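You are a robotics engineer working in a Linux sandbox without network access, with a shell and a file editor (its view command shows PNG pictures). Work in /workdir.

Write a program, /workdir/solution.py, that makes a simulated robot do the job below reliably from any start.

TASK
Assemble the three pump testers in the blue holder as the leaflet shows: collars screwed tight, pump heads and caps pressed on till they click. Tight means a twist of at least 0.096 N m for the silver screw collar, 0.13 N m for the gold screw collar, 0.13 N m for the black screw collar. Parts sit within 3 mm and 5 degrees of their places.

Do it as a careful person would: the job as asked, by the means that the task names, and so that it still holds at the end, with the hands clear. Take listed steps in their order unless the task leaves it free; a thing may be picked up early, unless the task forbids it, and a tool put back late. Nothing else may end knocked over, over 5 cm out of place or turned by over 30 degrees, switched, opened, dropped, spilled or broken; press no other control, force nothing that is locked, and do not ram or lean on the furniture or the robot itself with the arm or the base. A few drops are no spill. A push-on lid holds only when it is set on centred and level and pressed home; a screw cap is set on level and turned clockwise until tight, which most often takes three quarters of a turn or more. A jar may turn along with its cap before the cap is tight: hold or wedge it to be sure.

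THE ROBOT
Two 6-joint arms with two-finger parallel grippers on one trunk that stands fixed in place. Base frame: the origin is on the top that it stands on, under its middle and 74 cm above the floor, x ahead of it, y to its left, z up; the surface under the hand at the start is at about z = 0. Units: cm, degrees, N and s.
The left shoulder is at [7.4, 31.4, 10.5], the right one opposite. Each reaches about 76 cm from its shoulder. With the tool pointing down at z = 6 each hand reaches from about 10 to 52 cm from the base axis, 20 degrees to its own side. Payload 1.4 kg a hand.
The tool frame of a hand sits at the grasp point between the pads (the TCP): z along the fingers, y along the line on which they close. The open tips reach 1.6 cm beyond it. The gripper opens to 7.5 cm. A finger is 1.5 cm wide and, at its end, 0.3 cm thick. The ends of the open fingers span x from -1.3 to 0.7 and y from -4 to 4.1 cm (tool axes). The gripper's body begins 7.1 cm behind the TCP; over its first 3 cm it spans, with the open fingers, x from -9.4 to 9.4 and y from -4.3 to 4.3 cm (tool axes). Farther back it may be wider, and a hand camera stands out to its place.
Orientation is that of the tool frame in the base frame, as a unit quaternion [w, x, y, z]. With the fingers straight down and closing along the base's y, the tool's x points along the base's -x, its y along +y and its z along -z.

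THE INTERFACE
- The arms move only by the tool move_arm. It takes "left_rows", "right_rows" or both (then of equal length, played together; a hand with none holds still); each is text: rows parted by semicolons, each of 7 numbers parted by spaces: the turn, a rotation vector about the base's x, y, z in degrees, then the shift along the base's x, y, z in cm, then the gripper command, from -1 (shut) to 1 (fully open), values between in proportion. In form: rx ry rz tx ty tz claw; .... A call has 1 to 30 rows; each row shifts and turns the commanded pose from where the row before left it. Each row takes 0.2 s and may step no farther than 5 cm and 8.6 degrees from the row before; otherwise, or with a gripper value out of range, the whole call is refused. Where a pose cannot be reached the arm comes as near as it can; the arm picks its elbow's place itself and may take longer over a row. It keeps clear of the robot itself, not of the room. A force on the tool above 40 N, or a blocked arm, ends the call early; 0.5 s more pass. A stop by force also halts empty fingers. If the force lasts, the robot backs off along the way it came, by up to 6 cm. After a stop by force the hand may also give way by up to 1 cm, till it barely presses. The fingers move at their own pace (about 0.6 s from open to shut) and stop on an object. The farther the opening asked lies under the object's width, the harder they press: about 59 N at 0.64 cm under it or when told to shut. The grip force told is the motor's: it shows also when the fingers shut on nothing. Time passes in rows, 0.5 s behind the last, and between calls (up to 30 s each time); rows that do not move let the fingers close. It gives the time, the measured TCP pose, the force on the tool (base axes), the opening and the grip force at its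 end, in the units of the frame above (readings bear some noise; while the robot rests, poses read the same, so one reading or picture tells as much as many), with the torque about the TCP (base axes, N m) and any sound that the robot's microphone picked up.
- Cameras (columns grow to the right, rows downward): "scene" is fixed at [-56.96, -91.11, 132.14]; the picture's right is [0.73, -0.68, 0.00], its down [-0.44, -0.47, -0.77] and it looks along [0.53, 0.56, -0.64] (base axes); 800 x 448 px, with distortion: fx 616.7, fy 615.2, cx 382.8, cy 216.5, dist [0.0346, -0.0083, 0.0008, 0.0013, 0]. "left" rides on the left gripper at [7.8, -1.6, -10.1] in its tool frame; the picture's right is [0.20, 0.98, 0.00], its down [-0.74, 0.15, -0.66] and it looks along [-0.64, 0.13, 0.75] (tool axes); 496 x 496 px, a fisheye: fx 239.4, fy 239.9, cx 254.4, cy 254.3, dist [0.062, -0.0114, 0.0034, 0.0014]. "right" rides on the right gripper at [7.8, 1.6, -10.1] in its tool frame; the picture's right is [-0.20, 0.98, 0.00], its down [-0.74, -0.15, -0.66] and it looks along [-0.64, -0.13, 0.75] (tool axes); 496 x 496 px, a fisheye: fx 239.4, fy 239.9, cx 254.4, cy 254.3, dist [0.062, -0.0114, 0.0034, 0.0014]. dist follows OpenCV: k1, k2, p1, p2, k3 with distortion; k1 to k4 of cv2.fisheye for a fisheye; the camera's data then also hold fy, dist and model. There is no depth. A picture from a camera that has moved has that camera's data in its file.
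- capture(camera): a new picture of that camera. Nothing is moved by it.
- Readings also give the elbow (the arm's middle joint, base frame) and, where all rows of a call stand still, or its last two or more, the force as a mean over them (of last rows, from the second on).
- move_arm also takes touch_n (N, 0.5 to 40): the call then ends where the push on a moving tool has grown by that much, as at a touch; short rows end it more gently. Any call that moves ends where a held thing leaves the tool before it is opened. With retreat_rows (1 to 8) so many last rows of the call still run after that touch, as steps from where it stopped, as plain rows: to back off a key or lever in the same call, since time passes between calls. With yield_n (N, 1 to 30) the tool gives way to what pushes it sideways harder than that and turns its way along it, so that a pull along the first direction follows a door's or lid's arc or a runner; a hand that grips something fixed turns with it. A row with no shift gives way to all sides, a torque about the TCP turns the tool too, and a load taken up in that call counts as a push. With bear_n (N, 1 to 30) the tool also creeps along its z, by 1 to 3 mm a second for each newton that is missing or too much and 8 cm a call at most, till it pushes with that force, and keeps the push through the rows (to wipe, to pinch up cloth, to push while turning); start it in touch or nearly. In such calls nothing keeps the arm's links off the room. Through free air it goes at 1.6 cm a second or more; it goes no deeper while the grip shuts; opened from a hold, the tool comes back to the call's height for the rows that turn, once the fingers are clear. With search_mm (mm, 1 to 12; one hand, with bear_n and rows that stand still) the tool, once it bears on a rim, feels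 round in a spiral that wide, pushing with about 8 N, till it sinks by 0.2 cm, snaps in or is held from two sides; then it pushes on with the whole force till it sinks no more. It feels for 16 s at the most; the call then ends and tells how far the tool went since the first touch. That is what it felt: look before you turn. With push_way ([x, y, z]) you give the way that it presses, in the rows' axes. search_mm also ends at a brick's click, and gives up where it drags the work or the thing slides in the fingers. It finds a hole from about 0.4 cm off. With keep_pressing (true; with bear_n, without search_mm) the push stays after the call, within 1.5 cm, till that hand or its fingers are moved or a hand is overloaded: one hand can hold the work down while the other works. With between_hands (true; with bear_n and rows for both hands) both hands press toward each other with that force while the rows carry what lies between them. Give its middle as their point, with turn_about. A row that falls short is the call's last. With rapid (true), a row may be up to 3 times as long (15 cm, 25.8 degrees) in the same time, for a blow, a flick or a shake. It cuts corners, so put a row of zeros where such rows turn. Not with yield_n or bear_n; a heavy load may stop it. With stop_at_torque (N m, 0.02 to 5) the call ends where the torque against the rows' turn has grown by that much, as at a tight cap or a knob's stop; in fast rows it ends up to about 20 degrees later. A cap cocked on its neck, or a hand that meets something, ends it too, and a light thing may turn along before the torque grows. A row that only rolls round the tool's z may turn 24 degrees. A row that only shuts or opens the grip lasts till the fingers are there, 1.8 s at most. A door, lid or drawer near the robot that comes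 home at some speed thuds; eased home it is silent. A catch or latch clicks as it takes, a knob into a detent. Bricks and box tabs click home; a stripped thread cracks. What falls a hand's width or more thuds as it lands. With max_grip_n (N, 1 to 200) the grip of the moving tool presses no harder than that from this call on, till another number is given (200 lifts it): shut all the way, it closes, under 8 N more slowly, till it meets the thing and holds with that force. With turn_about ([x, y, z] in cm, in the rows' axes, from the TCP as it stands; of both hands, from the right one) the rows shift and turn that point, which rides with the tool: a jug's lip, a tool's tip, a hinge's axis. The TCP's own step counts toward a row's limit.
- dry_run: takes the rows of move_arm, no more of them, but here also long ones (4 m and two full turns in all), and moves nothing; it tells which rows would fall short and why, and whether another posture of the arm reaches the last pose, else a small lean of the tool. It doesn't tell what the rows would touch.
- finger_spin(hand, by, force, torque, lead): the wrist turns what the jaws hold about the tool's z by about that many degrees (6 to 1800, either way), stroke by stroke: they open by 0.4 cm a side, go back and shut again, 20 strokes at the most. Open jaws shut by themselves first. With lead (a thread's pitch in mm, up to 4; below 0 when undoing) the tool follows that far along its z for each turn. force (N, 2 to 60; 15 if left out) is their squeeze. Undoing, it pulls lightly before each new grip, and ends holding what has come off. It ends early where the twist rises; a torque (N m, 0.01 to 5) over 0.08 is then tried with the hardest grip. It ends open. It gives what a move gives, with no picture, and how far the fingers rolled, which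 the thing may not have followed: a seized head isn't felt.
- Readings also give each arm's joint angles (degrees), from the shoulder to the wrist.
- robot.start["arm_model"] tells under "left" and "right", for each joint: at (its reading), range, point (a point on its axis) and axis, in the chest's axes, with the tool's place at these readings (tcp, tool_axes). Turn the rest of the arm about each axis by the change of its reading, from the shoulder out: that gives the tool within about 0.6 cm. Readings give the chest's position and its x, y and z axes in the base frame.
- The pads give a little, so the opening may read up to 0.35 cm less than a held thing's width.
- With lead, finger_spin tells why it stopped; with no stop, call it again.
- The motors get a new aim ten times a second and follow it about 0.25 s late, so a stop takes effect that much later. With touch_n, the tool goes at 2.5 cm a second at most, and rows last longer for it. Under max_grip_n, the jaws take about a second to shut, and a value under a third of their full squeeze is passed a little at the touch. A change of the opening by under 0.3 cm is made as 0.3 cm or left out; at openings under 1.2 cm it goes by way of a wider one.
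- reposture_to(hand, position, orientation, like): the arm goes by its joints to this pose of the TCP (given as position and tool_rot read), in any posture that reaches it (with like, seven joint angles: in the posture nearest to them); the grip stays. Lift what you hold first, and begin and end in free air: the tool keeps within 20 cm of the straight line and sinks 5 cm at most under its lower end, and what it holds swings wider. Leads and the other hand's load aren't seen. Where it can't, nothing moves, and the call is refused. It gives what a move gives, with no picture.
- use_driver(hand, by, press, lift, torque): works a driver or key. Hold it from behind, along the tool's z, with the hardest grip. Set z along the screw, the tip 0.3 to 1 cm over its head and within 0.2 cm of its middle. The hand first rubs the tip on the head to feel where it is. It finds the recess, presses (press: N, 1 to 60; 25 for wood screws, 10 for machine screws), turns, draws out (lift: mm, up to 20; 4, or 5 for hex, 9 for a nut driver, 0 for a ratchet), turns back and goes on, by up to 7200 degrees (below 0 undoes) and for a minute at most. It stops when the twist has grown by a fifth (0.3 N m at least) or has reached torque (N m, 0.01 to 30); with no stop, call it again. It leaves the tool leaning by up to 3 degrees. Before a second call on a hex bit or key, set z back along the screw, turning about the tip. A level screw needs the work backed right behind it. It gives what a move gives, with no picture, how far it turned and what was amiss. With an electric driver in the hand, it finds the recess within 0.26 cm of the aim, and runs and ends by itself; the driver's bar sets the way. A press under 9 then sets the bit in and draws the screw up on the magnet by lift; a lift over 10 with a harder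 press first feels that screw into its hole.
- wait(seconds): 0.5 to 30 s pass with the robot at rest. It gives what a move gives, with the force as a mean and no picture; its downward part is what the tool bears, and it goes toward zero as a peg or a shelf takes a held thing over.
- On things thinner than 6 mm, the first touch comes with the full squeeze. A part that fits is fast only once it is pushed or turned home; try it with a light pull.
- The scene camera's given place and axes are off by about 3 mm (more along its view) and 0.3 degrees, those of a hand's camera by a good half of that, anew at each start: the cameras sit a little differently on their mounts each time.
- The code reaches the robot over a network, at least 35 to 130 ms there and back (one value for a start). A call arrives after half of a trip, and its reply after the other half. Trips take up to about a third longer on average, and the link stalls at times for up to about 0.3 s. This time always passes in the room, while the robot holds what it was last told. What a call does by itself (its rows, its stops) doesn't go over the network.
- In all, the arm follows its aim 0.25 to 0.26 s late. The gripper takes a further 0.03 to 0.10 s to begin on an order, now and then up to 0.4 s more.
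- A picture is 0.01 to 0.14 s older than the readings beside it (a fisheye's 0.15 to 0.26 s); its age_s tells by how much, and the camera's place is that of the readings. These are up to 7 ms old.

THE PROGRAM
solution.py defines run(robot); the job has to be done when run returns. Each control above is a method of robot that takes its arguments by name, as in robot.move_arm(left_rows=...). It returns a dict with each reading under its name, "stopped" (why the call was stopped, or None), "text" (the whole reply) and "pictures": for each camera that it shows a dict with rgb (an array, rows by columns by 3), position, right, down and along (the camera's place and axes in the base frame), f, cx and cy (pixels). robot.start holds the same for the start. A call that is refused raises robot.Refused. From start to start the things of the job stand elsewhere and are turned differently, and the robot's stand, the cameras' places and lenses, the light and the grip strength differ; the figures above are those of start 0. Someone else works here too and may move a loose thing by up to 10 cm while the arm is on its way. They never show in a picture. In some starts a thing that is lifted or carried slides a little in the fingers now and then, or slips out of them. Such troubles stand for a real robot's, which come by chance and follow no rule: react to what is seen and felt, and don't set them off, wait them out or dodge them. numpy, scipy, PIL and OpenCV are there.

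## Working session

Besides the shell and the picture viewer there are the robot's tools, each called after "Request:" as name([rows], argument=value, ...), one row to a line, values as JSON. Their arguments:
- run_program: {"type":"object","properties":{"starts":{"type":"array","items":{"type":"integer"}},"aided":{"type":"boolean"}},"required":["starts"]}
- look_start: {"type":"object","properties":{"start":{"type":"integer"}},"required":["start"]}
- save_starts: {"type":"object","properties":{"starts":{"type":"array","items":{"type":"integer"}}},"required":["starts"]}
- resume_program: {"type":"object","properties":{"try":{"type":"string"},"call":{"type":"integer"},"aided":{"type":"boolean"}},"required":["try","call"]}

Start 0 reads:
clock: 0.0
left_position: [22.26, 50.91, 12.87]
left_tool_rot: [0.005, -0.003, 1.0, 0.01]
left_contact_force: [0.3, -0.5, 0.1]
left_moment: [0.01, 0.03, -0.01]
left_width: 7.49
left_finger_force: 0.1
left_joint angles: [-45.2, 3.7, 0.0, 99.9, 75.2, 90.3, -44.9]
left_elbow: [8.61, 32.58, 36.8]
right_position: [39.83, -29.44, 12.06]
right_tool_rot: [-0.011, 0.001, 1.0, 0.005]
right_contact_force: [0.9, -0.2, -0.2]
right_moment: [0.01, -0.01, 0.01]
right_width: 7.49
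right_finger_force: 0.0
right_joint angles: [0.5, 26.1, 0.0, 73.6, 81.6, 89.3, 0.6]
right_elbow: [19.6, -29.92, 34.21]
chest position: [0.01, -0.01, 10.51]
chest axes: [[1.0, 0.0, 0.0], [0.0, 1.0, 0.0], [0.0, 0.0, 1.0]]
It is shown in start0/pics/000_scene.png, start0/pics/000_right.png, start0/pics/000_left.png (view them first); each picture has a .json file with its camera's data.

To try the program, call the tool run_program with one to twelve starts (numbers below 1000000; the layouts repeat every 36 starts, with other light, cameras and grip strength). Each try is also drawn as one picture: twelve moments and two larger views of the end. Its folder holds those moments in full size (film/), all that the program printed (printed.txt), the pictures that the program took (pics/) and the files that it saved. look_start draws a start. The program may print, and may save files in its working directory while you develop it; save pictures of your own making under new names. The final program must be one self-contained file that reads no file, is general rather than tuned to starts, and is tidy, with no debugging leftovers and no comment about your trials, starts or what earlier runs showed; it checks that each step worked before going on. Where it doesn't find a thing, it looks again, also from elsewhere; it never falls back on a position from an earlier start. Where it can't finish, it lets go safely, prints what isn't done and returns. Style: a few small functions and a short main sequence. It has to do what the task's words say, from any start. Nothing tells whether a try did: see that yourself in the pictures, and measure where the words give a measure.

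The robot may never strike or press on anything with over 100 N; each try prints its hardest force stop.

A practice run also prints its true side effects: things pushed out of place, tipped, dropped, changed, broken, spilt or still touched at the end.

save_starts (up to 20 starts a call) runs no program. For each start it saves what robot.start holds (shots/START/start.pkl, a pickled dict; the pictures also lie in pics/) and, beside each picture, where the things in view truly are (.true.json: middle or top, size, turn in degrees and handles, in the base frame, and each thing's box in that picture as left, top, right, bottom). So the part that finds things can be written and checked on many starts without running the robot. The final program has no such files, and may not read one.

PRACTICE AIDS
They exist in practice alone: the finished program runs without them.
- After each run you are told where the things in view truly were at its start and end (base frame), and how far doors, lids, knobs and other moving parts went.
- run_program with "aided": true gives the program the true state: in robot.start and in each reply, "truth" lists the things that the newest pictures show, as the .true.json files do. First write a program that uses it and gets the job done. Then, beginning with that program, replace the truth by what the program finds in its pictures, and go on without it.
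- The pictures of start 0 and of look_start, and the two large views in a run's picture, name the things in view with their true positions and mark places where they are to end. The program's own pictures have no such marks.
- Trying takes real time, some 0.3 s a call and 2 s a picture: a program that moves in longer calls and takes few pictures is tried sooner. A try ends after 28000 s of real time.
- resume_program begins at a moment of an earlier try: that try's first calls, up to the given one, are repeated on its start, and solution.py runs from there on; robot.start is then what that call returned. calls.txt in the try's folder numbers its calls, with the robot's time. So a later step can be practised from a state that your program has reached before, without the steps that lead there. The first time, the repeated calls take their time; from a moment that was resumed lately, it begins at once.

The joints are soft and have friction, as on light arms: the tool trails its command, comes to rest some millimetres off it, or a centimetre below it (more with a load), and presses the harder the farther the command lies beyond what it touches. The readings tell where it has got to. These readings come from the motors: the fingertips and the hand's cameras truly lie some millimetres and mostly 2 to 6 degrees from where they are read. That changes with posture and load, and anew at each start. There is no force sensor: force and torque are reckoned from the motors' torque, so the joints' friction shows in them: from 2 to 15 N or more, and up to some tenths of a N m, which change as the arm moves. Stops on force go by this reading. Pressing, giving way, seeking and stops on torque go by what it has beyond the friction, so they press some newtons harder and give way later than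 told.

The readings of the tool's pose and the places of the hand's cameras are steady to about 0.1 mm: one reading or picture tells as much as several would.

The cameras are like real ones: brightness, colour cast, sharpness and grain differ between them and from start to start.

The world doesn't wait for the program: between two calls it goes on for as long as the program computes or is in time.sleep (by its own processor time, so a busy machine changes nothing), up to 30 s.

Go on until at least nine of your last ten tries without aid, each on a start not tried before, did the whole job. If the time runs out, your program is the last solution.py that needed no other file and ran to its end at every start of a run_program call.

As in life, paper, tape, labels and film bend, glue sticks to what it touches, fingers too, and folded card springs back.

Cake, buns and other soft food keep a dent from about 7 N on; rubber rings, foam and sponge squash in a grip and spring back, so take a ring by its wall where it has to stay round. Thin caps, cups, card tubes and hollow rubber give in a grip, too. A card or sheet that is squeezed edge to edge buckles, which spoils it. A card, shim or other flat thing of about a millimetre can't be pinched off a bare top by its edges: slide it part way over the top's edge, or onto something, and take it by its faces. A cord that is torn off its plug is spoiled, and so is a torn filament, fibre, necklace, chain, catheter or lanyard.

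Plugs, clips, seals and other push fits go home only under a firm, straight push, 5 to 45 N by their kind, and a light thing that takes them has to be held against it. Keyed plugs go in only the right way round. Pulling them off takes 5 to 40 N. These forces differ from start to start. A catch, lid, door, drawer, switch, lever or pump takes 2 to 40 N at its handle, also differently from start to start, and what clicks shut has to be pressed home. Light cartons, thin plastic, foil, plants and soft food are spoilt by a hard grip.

```bash
cd /workdir; ls -laR . | head -60; cat start0/pics/*.json; nproc; free -g; python3 -V
```

```text
.:
total 16
drwxr-xr-x  4 agent agent 4096 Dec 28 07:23 .
drwxr-xr-x 22 root  root  4096 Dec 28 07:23 ..
drwxr-xr-x  2 agent agent 4096 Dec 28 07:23 pics
drwxr-xr-x  3 agent agent 4096 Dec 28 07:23 start0

./pics:
total 8
drwxr-xr-x 2 agent agent 4096 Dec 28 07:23 .
drwxr-xr-x 4 agent agent 4096 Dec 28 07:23 ..

./start0:
total 12
drwxr-xr-x 3 agent agent 4096 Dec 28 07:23 .
drwxr-xr-x 4 agent agent 4096 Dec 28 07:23 ..
drwxr-xr-x 2 agent agent 4096 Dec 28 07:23 pics

./start0/pics:
total 1152
drwxr-xr-x 2 agent agent   4096 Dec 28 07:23 .
drwxr-xr-x 3 agent agent   4096 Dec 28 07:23 ..
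-rw-r--r-- 1 agent agent    269 Jan  1  1970 000_left.json
-rw-r--r-- 1 agent agent 319943 Jan  1  1970 000_left.png
-rw-r--r-- 1 agent agent    272 Jan  1  1970 000_right.json
-rw-r--r-- 1 agent agent 289881 Jan  1  1970 000_right.png
-rw-r--r-- 1 agent agent    276 Jan  1  1970 000_scene.json
-rw-r--r-- 1 agent agent 542120 Jan  1  1970 000_scene.png
{"position": [14.33, 49.05, 22.81], "right": [-0.2071, 0.9782, 0.015], "down": [0.7303, 0.1444, 0.6677], "along": [0.6509, 0.1493, -0.7443], "f": 239.4, "cx": 254.4, "cy": 254.3, "fy": 239.9, "dist": [0.062, -0.0114, 0.0034, 0.0014], "model": "fisheye", "age_s": 0.165}{"position": [32.33, -27.98, 22.36], "right": [0.2053, 0.9787, 0.0057], "down": [0.7528, -0.1617, 0.6381], "along": [0.6255, -0.1267, -0.7699], "f": 239.4, "cx": 254.4, "cy": 254.3, "fy": 239.9, "dist": [0.062, -0.0114, 0.0034, 0.0014], "model": "fisheye", "age_s": 0.191}{"position": [-56.96, -91.11, 132.14], "right": [0.7291, -0.6844, 0.0], "down": [-0.4372, -0.4658, -0.7693], "along": [0.5265, 0.5609, -0.6389], "f": 616.7, "cx": 382.8, "cy": 216.5, "fy": 615.2, "dist": [0.0346, -0.0083, 0.0008, 0.0013, 0], "model": "radial", "age_s": 0.101}2
               total        used        free      shared  buff/cache   available
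Mem:               3           0           3           0           0           3
Swap:              0           0           0
Python 3.13.15
```

View /workdir/start0/pics/000_scene.png

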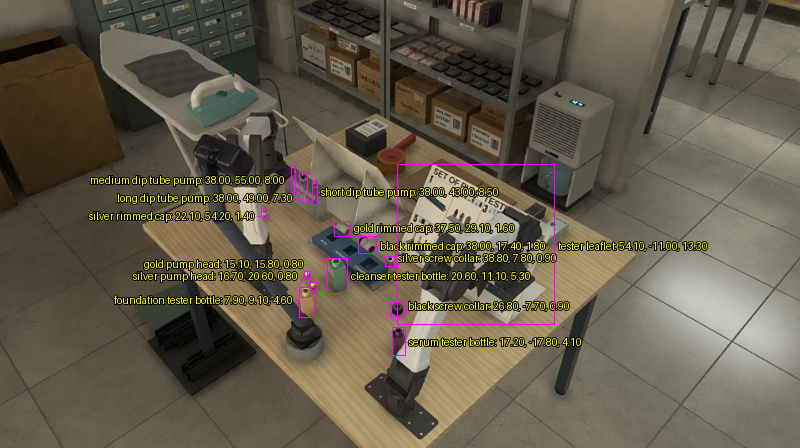

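View /workdir/start0/pics/000_right.png

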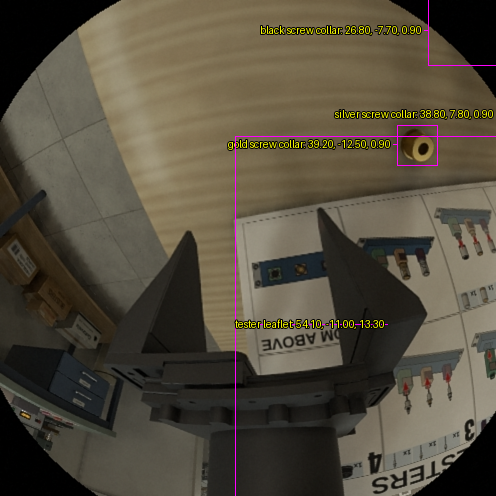

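View /workdir/start0/pics/000_left.png

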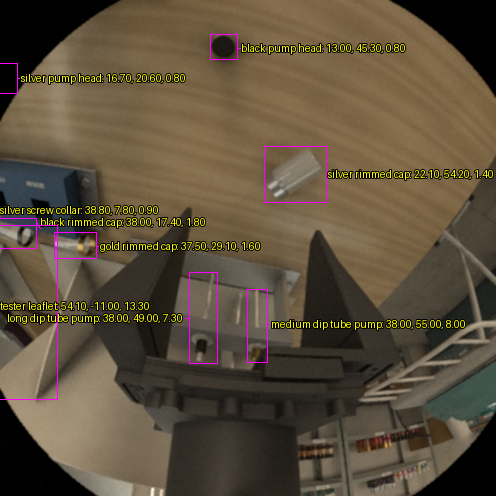

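Request:
save_starts(starts=[0,1,2,3,4,5,6,7,8,9,10,11,12,13,14,15,16,17,18,19])

```text
shots/0: start.pkl, pics/000_scene.true.json, pics/000_right.true.json, pics/000_left.true.json
shots/1: start.pkl, pics/000_scene.true.json, pics/000_right.true.json, pics/000_left.true.json
shots/2: start.pkl, pics/000_scene.true.json, pics/000_right.true.json, pics/000_left.true.json
shots/3: start.pkl, pics/000_scene.true.json, pics/000_right.true.json, pics/000_left.true.json
shots/4: start.pkl, pics/000_scene.true.json, pics/000_right.true.json, pics/000_left.true.json
shots/5: start.pkl, pics/000_scene.true.json, pics/000_right.true.json, pics/000_left.true.json
shots/6: start.pkl, pics/000_scene.true.json, pics/000_right.true.json, pics/000_left.true.json
shots/7: start.pkl, pics/000_scene.true.json, pics/000_right.true.json, pics/000_left.true.json
shots/8: start.pkl, pics/000_scene.true.json, pics/000_right.true.json, pics/000_left.true.json
shots/9: start.pkl, pics/000_scene.true.json, pics/000_right.true.json, pics/000_left.true.json
shots/10: start.pkl, pics/000_scene.true.json, pics/000_right.true.json, pics/000_left.true.json
shots/11: start.pkl, pics/000_scene.true.json, pics/000_right.true.json, pics/000_left.true.json
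shots/12: start.pkl, pics/000_scene.true.json, pics/000_right.true.json, pics/000_left.true.json
shots/13: start.pkl, pics/000_scene.true.json, pics/000_right.true.json, pics/000_left.true.json
shots/14: start.pkl, pics/000_scene.true.json, pics/000_right.true.json, pics/000_left.true.json
shots/15: start.pkl, pics/000_scene.true.json, pics/000_right.true.json, pics/000_left.true.json
shots/16: start.pkl, pics/000_scene.true.json, pics/000_right.true.json, pics/000_left.true.json
shots/17: start.pkl, pics/000_scene.true.json, pics/000_right.true.json, pics/000_left.true.json
shots/18: start.pkl, pics/000_scene.true.json, pics/000_right.true.json, pics/000_left.true.json
shots/19: start.pkl, pics/000_scene.true.json, pics/000_right.true.json, pics/000_left.true.json
```

Request:
save_starts(starts=[20,21,22,23,24,25,26,27,28,29,30,31,32,33,34,35])

```text
shots/20: start.pkl, pics/000_scene.true.json, pics/000_right.true.json, pics/000_left.true.json
shots/21: start.pkl, pics/000_scene.true.json, pics/000_right.true.json, pics/000_left.true.json
shots/22: start.pkl, pics/000_scene.true.json, pics/000_right.true.json, pics/000_left.true.json
shots/23: start.pkl, pics/000_scene.true.json, pics/000_right.true.json, pics/000_left.true.json
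shots/24: start.pkl, pics/000_scene.true.json, pics/000_right.true.json, pics/000_left.true.json
shots/25: start.pkl, pics/000_scene.true.json, pics/000_right.true.json, pics/000_left.true.json
shots/26: start.pkl, pics/000_scene.true.json, pics/000_right.true.json, pics/000_left.true.json
shots/27: start.pkl, pics/000_scene.true.json, pics/000_right.true.json, pics/000_left.true.json
shots/28: start.pkl, pics/000_scene.true.json, pics/000_right.true.json, pics/000_left.true.json
shots/29: start.pkl, pics/000_scene.true.json, pics/000_right.true.json, pics/000_left.true.json
shots/30: start.pkl, pics/000_scene.true.json, pics/000_right.true.json, pics/000_left.true.json
shots/31: start.pkl, pics/000_scene.true.json, pics/000_right.true.json, pics/000_left.true.json
shots/32: start.pkl, pics/000_scene.true.json, pics/000_right.true.json, pics/000_left.true.json
shots/33: start.pkl, pics/000_scene.true.json, pics/000_right.true.json, pics/000_left.true.json
shots/34: start.pkl, pics/000_scene.true.json, pics/000_right.true.json, pics/000_left.true.json
shots/35: start.pkl, pics/000_scene.true.json, pics/000_right.true.json, pics/000_left.true.json
```

```bash
cd /workdir; ls -R shots/0; cat shots/0/pics/000_scene.true.json; echo; cat shots/0/pics/000_left.true.json; echo; cat shots/0/pics/000_right.true.json; python3 -c "
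import pickle
s=pickle.load(open('shots/0/start.pkl','rb'))
for k,v in s.items():
    if k=='pictures':
        for c,p in v.items(): print(c,{a:(b if a!='rgb' else b.shape) for a,b in p.items()})
    else: print(k,repr(v))
"; pip list 2>/dev/null; which gcc g++ cc
```

```text
shots/0:
pics
start.pkl

shots/0/pics:
000_left.json
000_left.png
000_left.true.json
000_right.json
000_right.png
000_right.true.json
000_scene.json
000_scene.png
000_scene.true.json
{"time_s": 0.0, "things": [{"name": "serum tester bottle", "centre": [17.2, -17.8, 4.1], "size": [3.0, 3.0, 8.2], "yaw": -126.0, "tilt": 0, "foot_top_z": [0.0, 8.2], "box": [392, 327, 405, 355]}, {"name": "short dip tube pump", "centre": [38.0, 43.0, 8.5], "size": [1.7, 1.7, 9.9], "yaw": -90.0, "tilt": 0, "foot_top_z": [3.5, 13.4], "box": [312, 180, 317, 205]}, {"name": "foundation tester bottle", "centre": [7.9, 9.1, 4.6], "size": [3.5, 3.5, 9.2], "yaw": -122.0, "tilt": 0, "foot_top_z": [0.0, 9.2], "box": [299, 287, 315, 317]}, {"name": "medium dip tube pump", "centre": [38.0, 55.0, 8.0], "size": [2.0, 2.0, 10.9], "yaw": -90.0, "tilt": 0, "foot_top_z": [2.5, 13.4], "box": [291, 165, 295, 192]}, {"name": "cleanser tester bottle", "centre": [20.6, 11.1, 5.3], "size": [4.2, 4.2, 10.6], "yaw": -100.0, "tilt": 0, "foot_top_z": [0.0, 10.6], "box": [327, 258, 347, 293]}, {"name": "long dip tube pump", "centre": [38.0, 49.0, 7.3], "size": [2.3, 2.3, 12.3], "yaw": -90.0, "tilt": 0, "foot_top_z": [1.1, 13.4], "box": [299, 172, 307, 202]}, {"name": "silver screw collar", "centre": [38.8, 7.8, 0.9], "size": [2.8, 2.7, 1.8], "yaw": -180.0, "tilt": 0, "foot_top_z": [0.0, 1.8], "box": [385, 256, 394, 266]}, {"name": "silver pump head", "centre": [16.7, 20.6, 0.8], "size": [1.5, 1.5, 1.6], "yaw": 100.0, "tilt": 0, "foot_top_z": [0.0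, 1.6], "box": [304, 271, 310, 279]}, {"name": "silver rimmed cap", "centre": [22.1, 54.2, 1.4], "size": [2.9, 2.9, 5.0], "yaw": 144.0, "tilt": 90, "foot_top_z": [0.0, 2.9], "box": [261, 209, 266, 218]}, {"name": "gold screw collar", "centre": [39.2, -12.5, 0.9], "size": [3.1, 3.0, 1.8], "yaw": -171.0, "tilt": 0, "foot_top_z": [0.0, 1.8]}, {"name": "gold pump head", "centre": [15.1, 15.8, 0.8], "size": [1.6, 1.6, 1.6], "yaw": 45.0, "tilt": 0, "foot_top_z": [0.0, 1.6], "box": [310, 282, 317, 290]}, {"name": "gold rimmed cap", "centre": [37.5, 29.1, 1.6], "size": [3.2, 3.2, 5.0], "yaw": -85.0, "tilt": 90, "foot_top_z": [0.0, 3.2], "box": [334, 221, 350, 236]}, {"name": "black screw collar", "centre": [26.8, -7.7, 0.9], "size": [3.4, 3.3, 1.8], "yaw": 69.0, "tilt": 0, "foot_top_z": [0.0, 1.8], "box": [391, 302, 404, 316]}, {"name": "black pump head", "centre": [13.0, 45.3, 0.8], "size": [1.8, 1.8, 1.6], "yaw": -45.0, "tilt": 0, "foot_top_z": [0.0, 1.6]}, {"name": "black rimmed cap", "centre": [38.0, 17.4, 1.8], "size": [3.5, 3.5, 5.0], "yaw": -8.0, "tilt": 90, "foot_top_z": [-0.6, 4.1], "box": [358, 236, 376, 253]}, {"name": "tester leaflet", "centre": [54.1, -11.0, 13.3], "size": [42.0, 19.3, 26.5], "yaw": -88.0, "tilt": 0, "foot_top_z": [0.0, 26.5], "box": [397, 164, 554, 324]}]}
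{"time_s": 0.0, "things": [{"name": "serum tester bottle", "centre": [17.2, -17.8, 4.1], "size": [3.0, 3.0, 8.2], "yaw": -126.0, "tilt": 0, "foot_top_z": [0.0, 8.2]}, {"name": "short dip tube pump", "centre": [38.0, 43.0, 8.5], "size": [1.7, 1.7, 9.9], "yaw": -90.0, "tilt": 0, "foot_top_z": [3.5, 13.4]}, {"name": "foundation tester bottle", "centre": [7.9, 9.1, 4.6], "size": [3.5, 3.5, 9.2], "yaw": -122.0, "tilt": 0, "foot_top_z": [0.0, 9.2]}, {"name": "medium dip tube pump", "centre": [38.0, 55.0, 8.0], "size": [2.0, 2.0, 10.9], "yaw": -90.0, "tilt": 0, "foot_top_z": [2.5, 13.4], "box": [247, 289, 267, 362]}, {"name": "cleanser tester bottle", "centre": [20.6, 11.1, 5.3], "size": [4.2, 4.2, 10.6], "yaw": -100.0, "tilt": 0, "foot_top_z": [0.0, 10.6]}, {"name": "long dip tube pump", "centre": [38.0, 49.0, 7.3], "size": [2.3, 2.3, 12.3], "yaw": -90.0, "tilt": 0, "foot_top_z": [1.1, 13.4], "box": [189, 272, 217, 363]}, {"name": "silver screw collar", "centre": [38.8, 7.8, 0.9], "size": [2.8, 2.7, 1.8], "yaw": -180.0, "tilt": 0, "foot_top_z": [0.0, 1.8], "box": [-23, 214, -5, 232]}, {"name": "silver pump head", "centre": [16.7, 20.6, 0.8], "size": [1.5, 1.5, 1.6], "yaw": 100.0, "tilt": 0, "foot_top_z": [0.0, 1.6], "box": [-9, 63, 17, 93]}, {"name": "silver rimmed cap", "centre": [22.1, 54.2, 1.4], "size": [2.9, 2.9, 5.0], "yaw": 144.0, "tilt": 90, "foot_top_z": [0.0, 2.9], "box": [264, 146, 326, 202]}, {"name": "gold screw collar", "centre": [39.2, -12.5, 0.9], "size": [3.1, 3.0, 1.8], "yaw": -171.0, "tilt": 0, "foot_top_z": [0.0, 1.8]}, {"name": "gold pump head", "centre": [15.1, 15.8, 0.8], "size": [1.6, 1.6, 1.6], "yaw": 45.0, "tilt": 0, "foot_top_z": [0.0, 1.6]}, {"name": "gold rimmed cap", "centre": [37.5, 29.1, 1.6], "size": [3.2, 3.2, 5.0], "yaw": -85.0, "tilt": 90, "foot_top_z":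 [0.0, 3.2], "box": [54, 232, 96, 258]}, {"name": "black screw collar", "centre": [26.8, -7.7, 0.9], "size": [3.4, 3.3, 1.8], "yaw": 69.0, "tilt": 0, "foot_top_z": [0.0, 1.8]}, {"name": "black pump head", "centre": [13.0, 45.3, 0.8], "size": [1.8, 1.8, 1.6], "yaw": -45.0, "tilt": 0, "foot_top_z": [0.0, 1.6], "box": [210, 34, 237, 59]}, {"name": "black rimmed cap", "centre": [38.0, 17.4, 1.8], "size": [3.5, 3.5, 5.0], "yaw": -8.0, "tilt": 90, "foot_top_z": [-0.6, 4.1], "box": [-2, 218, 36, 248]}, {"name": "tester leaflet", "centre": [54.1, -11.0, 13.3], "size": [42.0, 19.3, 26.5], "yaw": -88.0, "tilt": 0, "foot_top_z": [0.0, 26.5], "box": [-36, 225, 57, 399]}]}
{"time_s": 0.0, "things": [{"name": "serum tester bottle", "centre": [17.2, -17.8, 4.1], "size": [3.0, 3.0, 8.2], "yaw": -126.0, "tilt": 0, "foot_top_z": [0.0, 8.2]}, {"name": "short dip tube pump", "centre": [38.0, 43.0, 8.5], "size": [1.7, 1.7, 9.9], "yaw": -90.0, "tilt": 0, "foot_top_z": [3.5, 13.4]}, {"name": "foundation tester bottle", "centre": [7.9, 9.1, 4.6], "size": [3.5, 3.5, 9.2], "yaw": -122.0, "tilt": 0, "foot_top_z": [0.0, 9.2]}, {"name": "medium dip tube pump", "centre": [38.0, 55.0, 8.0], "size": [2.0, 2.0, 10.9], "yaw": -90.0, "tilt": 0, "foot_top_z": [2.5, 13.4]}, {"name": "cleanser tester bottle", "centre": [20.6, 11.1, 5.3], "size": [4.2, 4.2, 10.6], "yaw": -100.0, "tilt": 0, "foot_top_z": [0.0, 10.6]}, {"name": "long dip tube pump", "centre": [38.0, 49.0, 7.3], "size": [2.3, 2.3, 12.3], "yaw": -90.0, "tilt": 0, "foot_top_z": [1.1, 13.4]}, {"name": "silver screw collar", "centre": [38.8, 7.8, 0.9], "size": [2.8, 2.7, 1.8], "yaw": -180.0, "tilt": 0, "foot_top_z": [0.0, 1.8], "box": [516, 128, 536, 159]}, {"name": "silver pump head", "centre": [16.7, 20.6, 0.8], "size": [1.5, 1.5, 1.6], "yaw": 100.0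, "tilt": 0, "foot_top_z": [0.0, 1.6]}, {"name": "silver rimmed cap", "centre": [22.1, 54.2, 1.4], "size": [2.9, 2.9, 5.0], "yaw": 144.0, "tilt": 90, "foot_top_z": [0.0, 2.9]}, {"name": "gold screw collar", "centre": [39.2, -12.5, 0.9], "size": [3.1, 3.0, 1.8], "yaw": -171.0, "tilt": 0, "foot_top_z": [0.0, 1.8], "box": [397, 125, 437, 165]}, {"name": "gold pump head", "centre": [15.1, 15.8, 0.8], "size": [1.6, 1.6, 1.6], "yaw": 45.0, "tilt": 0, "foot_top_z": [0.0, 1.6]}, {"name": "gold rimmed cap", "centre": [37.5, 29.1, 1.6], "size": [3.2, 3.2, 5.0], "yaw": -85.0, "tilt": 90, "foot_top_z": [0.0, 3.2]}, {"name": "black screw collar", "centre": [26.8, -7.7, 0.9], "size": [3.4, 3.3, 1.8], "yaw": 69.0, "tilt": 0, "foot_top_z": [0.0, 1.8], "box": [428, -4, 504, 65]}, {"name": "black pump head", "centre": [13.0, 45.3, 0.8], "size": [1.8, 1.8, 1.6], "yaw": -45.0, "tilt": 0, "foot_top_z": [0.0, 1.6]}, {"name": "black rimmed cap", "centre": [38.0, 17.4, 1.8], "size": [3.5, 3.5, 5.0], "yaw": -8.0, "tilt": 90, "foot_top_z": [-0.6, 4.1]}, {"name": "tester leaflet", "centre": [54.1, -11.0, 13.3], "size": [42.0, 19.3, 26.5], "yaw": -88.0, "tilt": 0, "foot_top_z": [0.0, 26.5], "box": [235, 136, 540, 516]}]}stopped None
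text 'clock: 0.0\nleft_position: [22.26, 50.91, 12.87]\nleft_tool_rot: [0.005, -0.003, 1.0, 0.01]\nleft_contact_force: [0.3, -0.5, 0.1]\nleft_moment: [0.01, 0.03, -0.01]\nleft_width: 7.49\nleft_finger_force: 0.1\nleft_joint angles: [-45.2, 3.7, 0.0, 99.9, 75.2, 90.3, -44.9]\nleft_elbow: [8.61, 32.58, 36.8]\nright_position: [39.83, -29.44, 12.06]\nright_tool_rot: [-0.011, 0.001, 1.0, 0.005]\nright_contact_force: [0.9, -0.2, -0.2]\nright_moment: [0.01, -0.01, 0.01]\nright_width: 7.49\nright_finger_force: 0.0\nright_joint angles: [0.5, 26.1, 0.0, 73.6, 81.6, 89.3, 0.6]\nright_elbow: [19.6, -29.92, 34.21]\nchest position: [0.01, -0.01, 10.51]\nchest axes: [[1.0, 0.0, 0.0], [0.0, 1.0, 0.0], [0.0, 0.0, 1.0]]'
clock 0.0
left_position [22.26, 50.91, 12.87]
left_tool_rot [0.005, -0.003, 1.0, 0.01]
left_contact_force [0.3, -0.5, 0.1]
left_moment [0.01, 0.03, -0.01]
left_width 7.49
left_finger_force 0.1
left_joint angles [-45.2, 3.7, 0.0, 99.9, 75.2, 90.3, -44.9]
left_elbow [8.61, 32.58, 36.8]
right_position [39.83, -29.44, 12.06]
right_tool_rot [-0.011, 0.001, 1.0, 0.005]
right_contact_force [0.9, -0.2, -0.2]
right_moment [0.01, -0.01, 0.01]
right_width 7.49
right_finger_force 0.0
right_joint angles [0.5, 26.1, 0.0, 73.6, 81.6, 89.3, 0.6]
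right_elbow [19.6, -29.92, 34.21]
chest position [0.01, -0.01, 10.51]
chest axes [[1.0, 0.0, 0.0], [0.0, 1.0, 0.0], [0.0, 0.0, 1.0]]
scene {'position': array([-56.96, -91.11, 132.14]), 'right': array([ 0.7291, -0.6844,  0.    ]), 'down': array([-0.4372, -0.4658, -0.7693]), 'along': array([ 0.5265,  0.5609, -0.6389]), 'f': 616.7, 'cx': 382.8, 'cy': 216.5, 'fy': 615.2, 'dist': array([ 0.0346, -0.0083,  0.0008,  0.0013,  0.    ]), 'model': 'radial', 'age_s': 0.101, 'rgb': (448, 800, 3)}
right {'position': array([ 32.33, -27.98,  22.36]), 'right': array([0.2053, 0.9787, 0.0057]), 'down': array([ 0.7528, -0.1617,  0.6381]), 'along': array([ 0.6255, -0.1267, -0.7699]), 'f': 239.4, 'cx': 254.4, 'cy': 254.3, 'fy': 239.9, 'dist': array([ 0.062 , -0.0114,  0.0034,  0.0014]), 'model': 'fisheye', 'age_s': 0.191, 'rgb': (496, 496, 3)}
left {'position': array([14.33, 49.05, 22.81]), 'right': array([-0.2071,  0.9782,  0.015 ]), 'down': array([0.7303, 0.1444, 0.6677]), 'along': array([ 0.6509,  0.1493, -0.7443]), 'f': 239.4, 'cx': 254.4, 'cy': 254.3, 'fy': 239.9, 'dist': array([ 0.062 , -0.0114,  0.0034,  0.0014]), 'model': 'fisheye', 'age_s': 0.165, 'rgb': (496, 496, 3)}
arm_model {'left': {'at': [-45.17, 3.65, 0.0, 99.95, 75.23, 90.32, -44.92], 'range': [[-148.0, 173.0], [-88.0, 118.0], [0.0, 0.0], [2.0, 175.0], [-88.0, 88.0], [2.0, 178.0], [-118.0, 118.0]], 'point': [[6.0, 30.0, -4.09], [7.41, 31.42, 0.0], [7.41, 31.42, 0.0], [8.6, 32.61, 26.35], [26.38, 50.5, 26.42], [29.27, 53.41, 19.1], [26.52, 50.67, 15.49]], 'axis': [[0.0, 0.0, -1.0], [-0.7092, 0.705, 0.0], [0.0, 0.0, 0.0], [-0.7092, 0.705, 0.0], [-0.7092, 0.705, 0.0], [0.7048, 0.7091, 0.0204], [-0.0105, -0.0184, 0.9998]], 'slides': [False, False, False, False, False, False, False], 'tcp': [22.26, 50.89, 2.35], 'tool_axes': [[-0.9999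, -0.0044, -0.0105], [-0.0046, 0.9998, 0.0183], [0.0105, 0.0184, -0.9998]]}, 'right': {'at': [0.51, 26.14, 0.0, 73.59, 81.61, 89.35, 0.61], 'range': [[-148.0, 173.0], [-88.0, 118.0], [0.0, 0.0], [2.0, 175.0], [-88.0, 88.0], [2.0, 178.0], [-118.0, 118.0]], 'point': [[6.0, -30.0, -4.09], [8.0, -29.98, 0.0], [8.0, -29.98, 0.0], [19.63, -29.88, 23.7], [44.79, -29.65, 25.48], [48.57, -29.62, 17.99], [44.53, -29.62, 14.55]], 'axis': [[0.0, 0.0, 1.0], [-0.0089, 1.0, 0.0], [0.0, 0.0, 0.0], [-0.0089, 1.0, 0.0], [-0.0089, 1.0, 0.0], [-0.9997, -0.0088, 0.0233], [-0.0234, 0.0112, -0.9997]], 'slides': [False, False, False, False, False, False, False], 'tcp': [39.83, -29.46, 1.56], 'tool_axes': [[-0.9997, 0.0019, 0.0234], [0.0021, 0.9999, 0.0111], [-0.0234, 0.0112, -0.9997]]}}which: no gcc in (/usr/local/sbin:/usr/local/bin:/usr/sbin:/usr/bin:/sbin:/bin)
which: no g++ in (/usr/local/sbin:/usr/local/bin:/usr/sbin:/usr/bin:/sbin:/bin)
which: no cc in (/usr/local/sbin:/usr/local/bin:/usr/sbin:/usr/bin:/sbin:/bin)
```

```bash
cd /workdir; python3 -c "
import numpy, scipy, cv2, PIL
print(numpy.__version__, scipy.__version__, cv2.__version__, PIL.__version__)
import pkgutil
print([m.name for m in pkgutil.iter_modules() if 'site' in str(m.module_finder) or 'dist' in str(m.module_finder)])
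"
python3 -c "
import json,pickle
for i in range(36):
    t=json.load(open(f'shots/{i}/pics/000_scene.true.json'))['things']
    s=pickle.load(open(f'shots/{i}/start.pkl','rb'))
    print('---',i,s['left_position'],s['right_position'],s['pictures']['scene']['position'])
    if i<8:
      for x in t: print('  ',x['name'],x['centre'],x['size'],x['yaw'],x['tilt'],x['foot_top_z'], [k for k in x if k not in ('name','centre','size','yaw','tilt','foot_top_z','box')])
"
```

```text
2.3.5 1.16.1 4.12.0 12.3.0
['OpenGL', 'PIL', 'absl', 'etils', 'fsspec', 'glfw', 'importlib_resources', 'mujoco', 'numpy', 'scipy', 'typing_extensions', 'zipp']
--- 0 [22.26, 50.91, 12.87] [39.83, -29.44, 12.06] [-56.96 -91.11 132.14]
   serum tester bottle [17.2, -17.8, 4.1] [3.0, 3.0, 8.2] -126.0 0 [0.0, 8.2] []
   short dip tube pump [38.0, 43.0, 8.5] [1.7, 1.7, 9.9] -90.0 0 [3.5, 13.4] []
   foundation tester bottle [7.9, 9.1, 4.6] [3.5, 3.5, 9.2] -122.0 0 [0.0, 9.2] []
   medium dip tube pump [38.0, 55.0, 8.0] [2.0, 2.0, 10.9] -90.0 0 [2.5, 13.4] []
   cleanser tester bottle [20.6, 11.1, 5.3] [4.2, 4.2, 10.6] -100.0 0 [0.0, 10.6] []
   long dip tube pump [38.0, 49.0, 7.3] [2.3, 2.3, 12.3] -90.0 0 [1.1, 13.4] []
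   silver screw collar [38.8, 7.8, 0.9] [2.8, 2.7, 1.8] -180.0 0 [0.0, 1.8] []
   silver pump head [16.7, 20.6, 0.8] [1.5, 1.5, 1.6] 100.0 0 [0.0, 1.6] []
   silver rimmed cap [22.1, 54.2, 1.4] [2.9, 2.9, 5.0] 144.0 90 [0.0, 2.9] []
   gold screw collar [39.2, -12.5, 0.9] [3.1, 3.0, 1.8] -171.0 0 [0.0, 1.8] []
   gold pump head [15.1, 15.8, 0.8] [1.6, 1.6, 1.6] 45.0 0 [0.0, 1.6] []
   gold rimmed cap [37.5, 29.1, 1.6] [3.2, 3.2, 5.0] -85.0 90 [0.0, 3.2] []
   black screw collar [26.8, -7.7, 0.9] [3.4, 3.3, 1.8] 69.0 0 [0.0, 1.8] []
   black pump head [13.0, 45.3, 0.8] [1.8, 1.8, 1.6] -45.0 0 [0.0, 1.6] []
   black rimmed cap [38.0, 17.4, 1.8] [3.5, 3.5, 5.0] -8.0 90 [-0.6, 4.1] []
   tester leaflet [54.1, -11.0, 13.3] [42.0, 19.3, 26.5] -88.0 0 [0.0, 26.5] []
--- 1 [22.11, 51.25, 13.03] [30.74, -29.52, 12.33] [-23.04   4.24 116.8 ]
   serum tester bottle [39.6, -30.7, 4.1] [3.0, 3.0, 8.2] 74.0 0 [0.0, 8.2] []
   short dip tube pump [38.0, 43.0, 8.5] [1.7, 1.7, 9.9] -90.0 0 [3.5, 13.4] []
   foundation tester bottle [12.1, -9.9, 4.6] [3.5, 3.5, 9.2] 68.0 0 [0.0, 9.2] []
   medium dip tube pump [38.0, 55.0, 8.0] [2.0, 2.0, 10.9] -90.0 0 [2.5, 13.4] []
   cleanser tester bottle [30.8, -4.4, 5.3] [4.2, 4.2, 10.6] 118.0 0 [0.0, 10.6] []
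   long dip tube pump [38.0, 49.0, 7.3] [2.3, 2.3, 12.3] -90.0 0 [1.1, 13.4] []
   silver screw collar [26.1, -22.2, 0.9] [2.8, 2.7, 1.8] -108.0 0 [0.0, 1.8] []
   silver rimmed cap [14.8, 50.4, 1.4] [2.9, 2.9, 5.0] -117.0 90 [0.0, 2.9] []
   gold screw collar [14.0, 22.7, 0.9] [3.1, 3.0, 1.8] 14.0 0 [0.0, 1.8] []
   gold pump head [21.3, 32.5, 0.8] [1.6, 1.6, 1.6] -141.0 0 [0.0, 1.6] []
   gold rimmed cap [23.1, 44.4, 1.6] [3.2, 3.2, 5.0] 106.0 90 [0.0, 3.2] []
   black screw collar [15.2, -3.0, 0.9] [3.4, 3.3, 1.8] -52.0 0 [0.0, 1.8] []
   black pump head [14.3, 16.8, 0.8] [1.8, 1.8, 1.6] -91.0 0 [0.0, 1.6] []
   black rimmed cap [31.7, -33.9, 1.8] [3.5, 3.5, 5.0] 106.0 90 [0.0, 3.5] []
   tester leaflet [47.5, -4.6, 13.3] [42.0, 19.3, 26.5] -92.0 0 [0.0, 26.5] []
   carton leaflet [50.6, 41.0, 13.3] [42.0, 19.3, 26.5] 90.0 0 [0.0, 26.5] []
--- 2 [30.65, 29.56, 12.7] [39.57, -29.47, 12.8] [-11.57 -44.75  94.13]
   serum tester bottle [29.7, -4.9, 4.1] [3.0, 3.0, 8.2] -119.0 0 [0.0, 8.2] []
   short dip tube pump [38.0, 43.0, 8.5] [1.7, 1.7, 9.9] -90.0 0 [3.5, 13.4] []
   foundation tester bottle [38.7, 11.0, 4.6] [3.5, 3.5, 9.2] 89.0 0 [0.0, 9.2] []
   medium dip tube pump [38.0, 55.0, 8.0] [2.0, 2.0, 10.9] -90.0 0 [2.5, 13.4] []
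   cleanser tester bottle [21.4, 5.9, 5.3] [4.2, 4.2, 10.6] 27.0 0 [0.0, 10.6] []
   long dip tube pump [38.0, 49.0, 7.3] [2.3, 2.3, 12.3] -90.0 0 [1.1, 13.4] []
   silver screw collar [17.3, -12.9, 0.9] [2.8, 2.7, 1.8] -146.0 0 [0.0, 1.8] []
   silver pump head [18.5, 33.4, 0.8] [1.5, 1.5, 1.6] -91.0 0 [0.0, 1.6] []
   silver rimmed cap [29.9, 36.6, 1.4] [2.9, 2.9, 5.0] 37.0 90 [0.0, 2.9] []
   gold screw collar [25.6, -13.6, 0.9] [3.1, 3.0, 1.8] 86.0 0 [0.0, 1.8] []
   gold pump head [20.7, 44.0, 0.8] [1.6, 1.6, 1.6] 180.0 0 [0.0, 1.6] []
   gold rimmed cap [16.6, 19.5, 1.6] [3.2, 3.2, 5.0] -72.0 90 [0.0, 3.2] []
   black screw collar [29.7, -31.1, 0.9] [3.4, 3.3, 1.8] 161.0 0 [0.0, 1.8] []
   black pump head [23.1, 29.7, 0.8] [1.8, 1.8, 1.6] -120.0 0 [0.0, 1.6] []
   black rimmed cap [32.9, -13.3, 1.8] [3.5, 3.5, 5.0] -119.0 90 [0.0, 3.5] []
   carton leaflet [50.6, 41.0, 13.3] [42.0, 19.3, 26.5] 90.0 0 [0.0, 26.5] []
--- 3 [16.16, 54.51, 13.41] [39.97, -29.48, 12.26] [-35.48 -57.56 121.89]
   serum tester bottle [5.9, 15.5, 4.1] [3.0, 3.0, 8.2] -11.0 0 [0.0, 8.2] []
   short dip tube pump [38.0, 43.0, 8.5] [1.7, 1.7, 9.9] -90.0 0 [3.5, 13.4] []
   foundation tester bottle [22.3, -17.3, 4.6] [3.5, 3.5, 9.2] -172.0 0 [0.0, 9.2] []
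   medium dip tube pump [38.0, 55.0, 8.0] [2.0, 2.0, 10.9] -90.0 0 [2.5, 13.4] []
   cleanser tester bottle [14.9, -17.1, 5.3] [4.2, 4.2, 10.6] 123.0 0 [0.0, 10.6] []
   long dip tube pump [38.0, 49.0, 7.3] [2.3, 2.3, 12.3] -90.0 0 [1.1, 13.4] []
   silver screw collar [39.6, 13.5, 0.9] [2.8, 2.7, 1.8] -94.0 0 [0.0, 1.8] []
   silver pump head [23.6, 10.9, 0.8] [1.5, 1.5, 1.6] 111.0 0 [0.0, 1.6] []
   silver rimmed cap [28.4, 42.0, 1.4] [2.9, 2.9, 5.0] -167.0 90 [0.0, 2.9] []
   gold screw collar [15.1, 10.1, 0.9] [3.1, 3.0, 1.8] 37.0 0 [0.0, 1.8] []
   gold pump head [18.1, 20.4, 0.8] [1.6, 1.6, 1.6] -29.0 0 [0.0, 1.6] []
   gold rimmed cap [27.8, 58.3, 1.6] [3.2, 3.2, 5.0] 63.0 90 [0.0, 3.2] []
   black screw collar [33.0, -7.8, 0.9] [3.4, 3.3, 1.8] -10.0 0 [0.0, 1.8] []
   black pump head [20.6, 43.5, 0.8] [1.8, 1.8, 1.6] -114.0 0 [0.0, 1.6] []
   black rimmed cap [12.2, 0.8, 1.8] [3.5, 3.5, 5.0] -31.0 90 [0.0, 3.5] []
   tester leaflet [53.6, -4.7, 13.3] [42.0, 19.3, 26.5] -89.0 0 [0.0, 26.5] []
--- 4 [18.64, 53.23, 12.33] [39.6, -29.47, 12.8] [-24.69 -29.55  92.99]
   serum tester bottle [16.9, 2.8, 4.1] [3.0, 3.0, 8.2] -109.0 0 [0.0, 8.2] []
   short dip tube pump [38.0, 43.0, 8.5] [1.7, 1.7, 9.9] -90.0 0 [3.5, 13.4] []
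   foundation tester bottle [22.3, -4.3, 4.6] [3.5, 3.5, 9.2] 48.0 0 [0.0, 9.2] []
   medium dip tube pump [38.0, 55.0, 8.0] [2.0, 2.0, 10.9] -90.0 0 [2.5, 13.4] []
   cleanser tester bottle [29.9, -6.0, 5.3] [4.2, 4.2, 10.6] 136.0 0 [0.0, 10.6] []
   long dip tube pump [38.0, 49.0, 7.3] [2.3, 2.3, 12.3] -90.0 0 [1.1, 13.4] []
   silver screw collar [23.2, 2.6, 0.9] [2.8, 2.7, 1.8] -56.0 0 [0.0, 1.8] []
   silver pump head [19.7, 27.6, 0.8] [1.5, 1.5, 1.6] 169.0 0 [0.0, 1.6] []
   silver rimmed cap [10.3, 46.3, 1.4] [2.9, 2.9, 5.0] 88.0 90 [0.0, 2.9] []
   gold screw collar [34.5, -13.9, 0.9] [3.1, 3.0, 1.8] -59.0 0 [0.0, 1.8] []
   gold pump head [30.7, 53.1, 0.8] [1.6, 1.6, 1.6] -9.0 0 [0.0, 1.6] []
   gold rimmed cap [19.5, 50.6, 1.6] [3.2, 3.2, 5.0] 104.0 90 [0.0, 3.2] []
   black screw collar [37.3, 11.3, 0.9] [3.4, 3.3, 1.8] -25.0 0 [0.0, 1.8] []
   black pump head [24.6, 58.5, 0.8] [1.8, 1.8, 1.6] 66.0 0 [0.0, 1.6] []
   black rimmed cap [9.4, -9.0, 1.8] [3.5, 3.5, 5.0] -71.0 90 [0.0, 3.5] []
   tester leaflet [54.3, -8.4, 13.3] [42.0, 19.3, 26.5] -90.0 0 [0.0, 26.5] []
--- 5 [39.92, 29.45, 11.82] [39.67, -29.51, 12.91] [ -49.3  -116.32  159.13]
   short dip tube pump [38.0, 3.0, 8.5] [1.7, 1.7, 9.9] -90.0 0 [3.5, 13.4] []
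   foundation tester bottle [31.8, -52.7, 4.6] [3.5, 3.5, 9.2] -44.0 0 [0.0, 9.2] []
   medium dip tube pump [38.0, 15.0, 8.0] [2.0, 2.0, 10.9] -90.0 0 [2.5, 13.4] []
   cleanser tester bottle [48.5, -71.5, 5.3] [4.2, 4.2, 10.6] 115.0 0 [0.0, 10.6] []
   long dip tube pump [38.0, 9.0, 7.3] [2.3, 2.3, 12.3] -90.0 0 [1.1, 13.4] []
   silver screw collar [37.0, -21.8, 0.9] [2.8, 2.7, 1.8] 166.0 0 [0.0, 1.8] []
   silver pump head [6.7, 8.5, 0.8] [1.5, 1.5, 1.6] 70.0 0 [0.0, 1.6] []
   silver rimmed cap [30.7, -0.5, 1.4] [2.9, 2.9, 5.0] 75.0 90 [0.0, 2.9] []
   gold screw collar [18.8, -44.7, 0.9] [3.1, 3.0, 1.8] -172.0 0 [0.0, 1.8] []
   gold pump head [15.6, -14.3, 0.8] [1.6, 1.6, 1.6] -82.0 0 [0.0, 1.6] []
   gold rimmed cap [22.5, -3.5, 1.6] [3.2, 3.2, 5.0] -86.0 90 [0.0, 3.2] []
   black screw collar [39.4, -30.4, 0.9] [3.4, 3.3, 1.8] -51.0 0 [0.0, 1.8] []
   black pump head [18.0, 6.7, 0.8] [1.8, 1.8, 1.6] 109.0 0 [0.0, 1.6] []
   black rimmed cap [14.3, -52.1, 1.8] [3.5, 3.5, 5.0] 44.0 90 [0.0, 3.5] []
   tester leaflet [53.9, -44.5, 13.3] [42.0, 19.3, 26.5] -90.0 0 [0.0, 26.5] []
   carton leaflet [50.6, 1.0, 13.3] [42.0, 19.3, 26.5] 90.0 0 [0.0, 26.5] []
--- 6 [23.81, 45.98, 12.03] [38.79, -22.12, 12.34] [-48.65 -72.53 155.39]
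   serum tester bottle [26.8, -8.1, 4.1] [3.0, 3.0, 8.2] -91.0 0 [0.0, 8.2] []
   short dip tube pump [33.0, 38.0, 8.5] [1.7, 1.7, 9.9] -90.0 0 [3.5, 13.4] []
   foundation tester bottle [15.7, -29.5, 4.6] [3.5, 3.5, 9.2] 4.0 0 [0.0, 9.2] []
   medium dip tube pump [33.0, 50.0, 8.0] [2.0, 2.0, 10.9] -90.0 0 [2.5, 13.4] []
   cleanser tester bottle [17.4, -11.5, 5.3] [4.2, 4.2, 10.6] -152.0 0 [0.0, 10.6] []
   long dip tube pump [33.0, 44.0, 7.3] [2.3, 2.3, 12.3] -90.0 0 [1.1, 13.4] []
   silver screw collar [23.7, -16.8, 0.9] [2.8, 2.7, 1.8] 126.0 0 [0.0, 1.8] []
   silver pump head [33.0, 18.7, 0.8] [1.5, 1.5, 1.6] -5.0 0 [0.0, 1.6] []
   silver rimmed cap [16.6, 0.3, 1.4] [2.9, 2.9, 5.0] -160.0 90 [0.0, 2.9] []
   gold screw collar [12.0, 16.2, 0.9] [3.1, 3.0, 1.8] -86.0 0 [0.0, 1.8] []
   gold pump head [18.4, 15.3, 0.8] [1.6, 1.6, 1.6] 51.0 0 [0.0, 1.6] []
   gold rimmed cap [25.4, 56.3, 1.6] [3.2, 3.2, 5.0] -172.0 90 [0.0, 3.2] []
   black screw collar [34.6, -0.9, 0.9] [3.4, 3.3, 1.8] 162.0 0 [0.0, 1.8] []
   black pump head [13.2, 24.9, 0.8] [1.8, 1.8, 1.6] 177.0 0 [0.0, 1.6] []
   black rimmed cap [33.0, 7.8, 1.8] [3.5, 3.5, 5.0] -114.0 90 [0.0, 3.5] []
   tester leaflet [49.3, -13.3, 13.3] [42.0, 19.3, 26.5] -91.0 0 [0.0, 26.5] []
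--- 7 [39.9, 29.41, 11.98] [39.49, -29.52, 12.48] [-49.46 -84.35  74.05]
   serum tester bottle [13.7, -47.7, 4.1] [3.0, 3.0, 8.2] 35.0 0 [0.0, 8.2] []
   short dip tube pump [38.0, 3.0, 8.5] [1.7, 1.7, 9.9] -90.0 0 [3.5, 13.4] []
   foundation tester bottle [37.9, -48.4, 4.6] [3.5, 3.5, 9.2] -8.0 0 [0.0, 9.2] []
   medium dip tube pump [38.0, 15.0, 8.0] [2.0, 2.0, 10.9] -90.0 0 [2.5, 13.4] []
   cleanser tester bottle [22.4, -72.6, 5.3] [4.2, 4.2, 10.6] 26.0 0 [0.0, 10.6] []
   long dip tube pump [38.0, 9.0, 7.3] [2.3, 2.3, 12.3] -90.0 0 [1.1, 13.4] []
   silver screw collar [35.2, -57.8, 0.9] [2.8, 2.7, 1.8] -66.0 0 [0.0, 1.8] []
   silver pump head [38.4, -20.5, 0.8] [1.5, 1.5, 1.6] -11.0 0 [0.0, 1.6] []
   silver rimmed cap [17.4, 6.8, 1.4] [2.9, 2.9, 5.0] 173.0 90 [0.0, 2.9] []
   gold screw collar [19.0, -12.2, 0.9] [3.1, 3.0, 1.8] -154.0 0 [0.0, 1.8] []
   gold pump head [23.1, -23.3, 0.8] [1.6, 1.6, 1.6] -163.0 0 [0.0, 1.6] []
   gold rimmed cap [31.0, 0.0, 1.6] [3.2, 3.2, 5.0] 111.0 90 [0.0, 3.2] []
   black screw collar [29.1, -53.6, 0.9] [3.4, 3.3, 1.8] 113.0 0 [0.0, 1.8] []
   black pump head [11.3, -6.5, 0.8] [1.8, 1.8, 1.6] -59.0 0 [0.0, 1.6] []
   black rimmed cap [21.1, -29.0, 1.8] [3.5, 3.5, 5.0] 72.0 90 [0.0, 3.5] []
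   tester leaflet [51.2, -48.4, 13.3] [42.0, 19.3, 26.5] -89.0 0 [0.0, 26.5] []
--- 8 [30.0, 24.22, 12.38] [40.02, -29.54, 11.99] [-20.5   76.98 112.  ]
--- 9 [29.88, 24.29, 12.35] [39.91, -29.46, 12.09] [-42.04 -79.46  72.02]
--- 10 [30.41, 29.49, 13.87] [39.98, -29.57, 12.09] [-29.79  67.07 123.19]
--- 11 [30.08, 29.56, 14.74] [39.59, -29.43, 12.32] [-10.23  55.09  91.87]
--- 12 [30.55, 29.49, 13.3] [39.75, -29.44, 12.23] [ -43.23 -101.57   96.18]
--- 13 [29.89, 24.28, 12.42] [39.95, -29.44, 12.03] [-16.62 -75.18 113.91]
--- 14 [30.29, 29.52, 15.07] [39.59, -29.59, 12.26] [-26.67 -56.53  77.98]
--- 15 [24.62, 48.85, 12.7] [39.95, -29.51, 12.09] [ -2.29  16.34 114.03]
--- 16 [27.29, 45.74, 13.72] [39.85, -29.49, 12.13] [-33.41  64.39  83.65]
--- 17 [30.66, 29.55, 12.73] [39.77, -29.5, 12.16] [-53.43  73.15  95.09]
--- 18 [21.71, 51.34, 11.94] [39.87, -29.48, 12.12] [-22.08 -58.42 131.02]
--- 19 [30.06, 24.19, 11.96] [39.84, -29.48, 12.07] [-29.51  62.47  89.33]
--- 20 [30.54, 29.45, 13.34] [39.89, -29.45, 12.57] [-60.11  95.02 138.32]
--- 21 [30.05, 24.26, 12.27] [30.7, -29.53, 12.55] [-30.   -63.53 134.26]
--- 22 [30.53, 29.57, 13.48] [39.81, -29.45, 12.09] [-32.63 -58.12  73.4 ]
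--- 23 [30.0, 24.22, 12.46] [39.79, -29.52, 12.21] [ -26.06 -108.59  152.75]
--- 24 [30.63, 29.56, 13.1] [39.78, -29.41, 12.58] [ -35.98 -145.93  100.74]
--- 25 [29.94, 29.55, 14.66] [39.79, -29.56, 12.14] [-37.02  63.37  93.89]
--- 26 [21.13, 51.85, 11.47] [39.72, -29.5, 12.18] [-18.24 -40.47  92.7 ]
--- 27 [29.92, 24.24, 12.31] [39.62, -29.5, 12.36] [-26.61  80.57 114.18]
--- 28 [23.35, 49.83, 12.61] [39.69, -29.53, 12.54] [-34.14 -54.67  72.09]
--- 29 [29.88, 24.24, 12.32] [39.82, -29.58, 12.04] [-37.2  -78.01  72.87]
--- 30 [25.83, 47.56, 12.69] [39.68, -29.5, 12.2] [-35.82  70.21  77.08]
--- 31 [30.61, 29.55, 12.69] [39.79, -29.5, 12.11] [-71.77 -90.71 130.94]
--- 32 [30.49, 29.49, 13.53] [39.86, -29.53, 12.1] [-24.74  59.08  96.98]
--- 33 [30.58, 29.54, 13.04] [39.61, -29.6, 12.32] [ -38.8  -127.33  128.2 ]
--- 34 [39.74, 29.52, 11.45] [39.98, -29.49, 12.0] [-41.17 -93.76 107.38]
--- 35 [23.95, 45.93, 12.69] [39.74, -29.46, 12.5] [-20.15 -66.2   79.38]
```

View /workdir/shots/0/pics/000_scene.png

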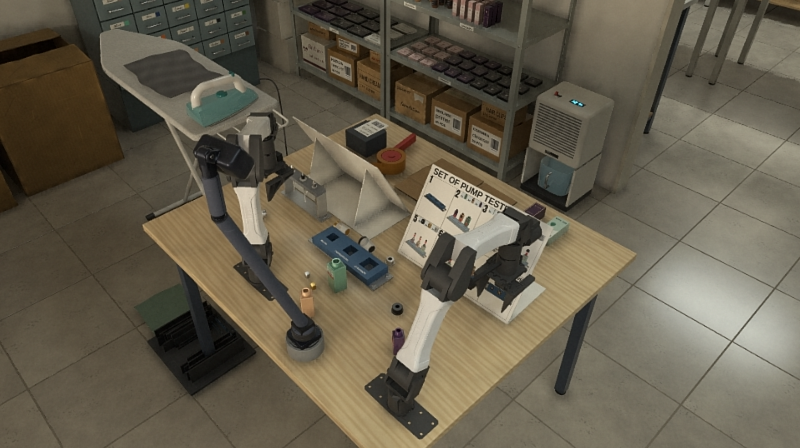

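```bash
cd /workdir; mkdir -p v; python3 -c "
import cv2,numpy as np
for k in range(6):
    ims=[cv2.imread(f'shots/{i}/pics/000_scene.png') for i in range(6*k,6*k+6)]
    for j,im in enumerate(ims): cv2.putText(im,str(6*k+j),(10,30),0,1,(0,255,255),2)
    cv2.imwrite(f'v/sc{k}.png',np.vstack([np.hstack(ims[2*r:2*r+2]) for r in range(3)]))
"
```

```text
(no output)
```

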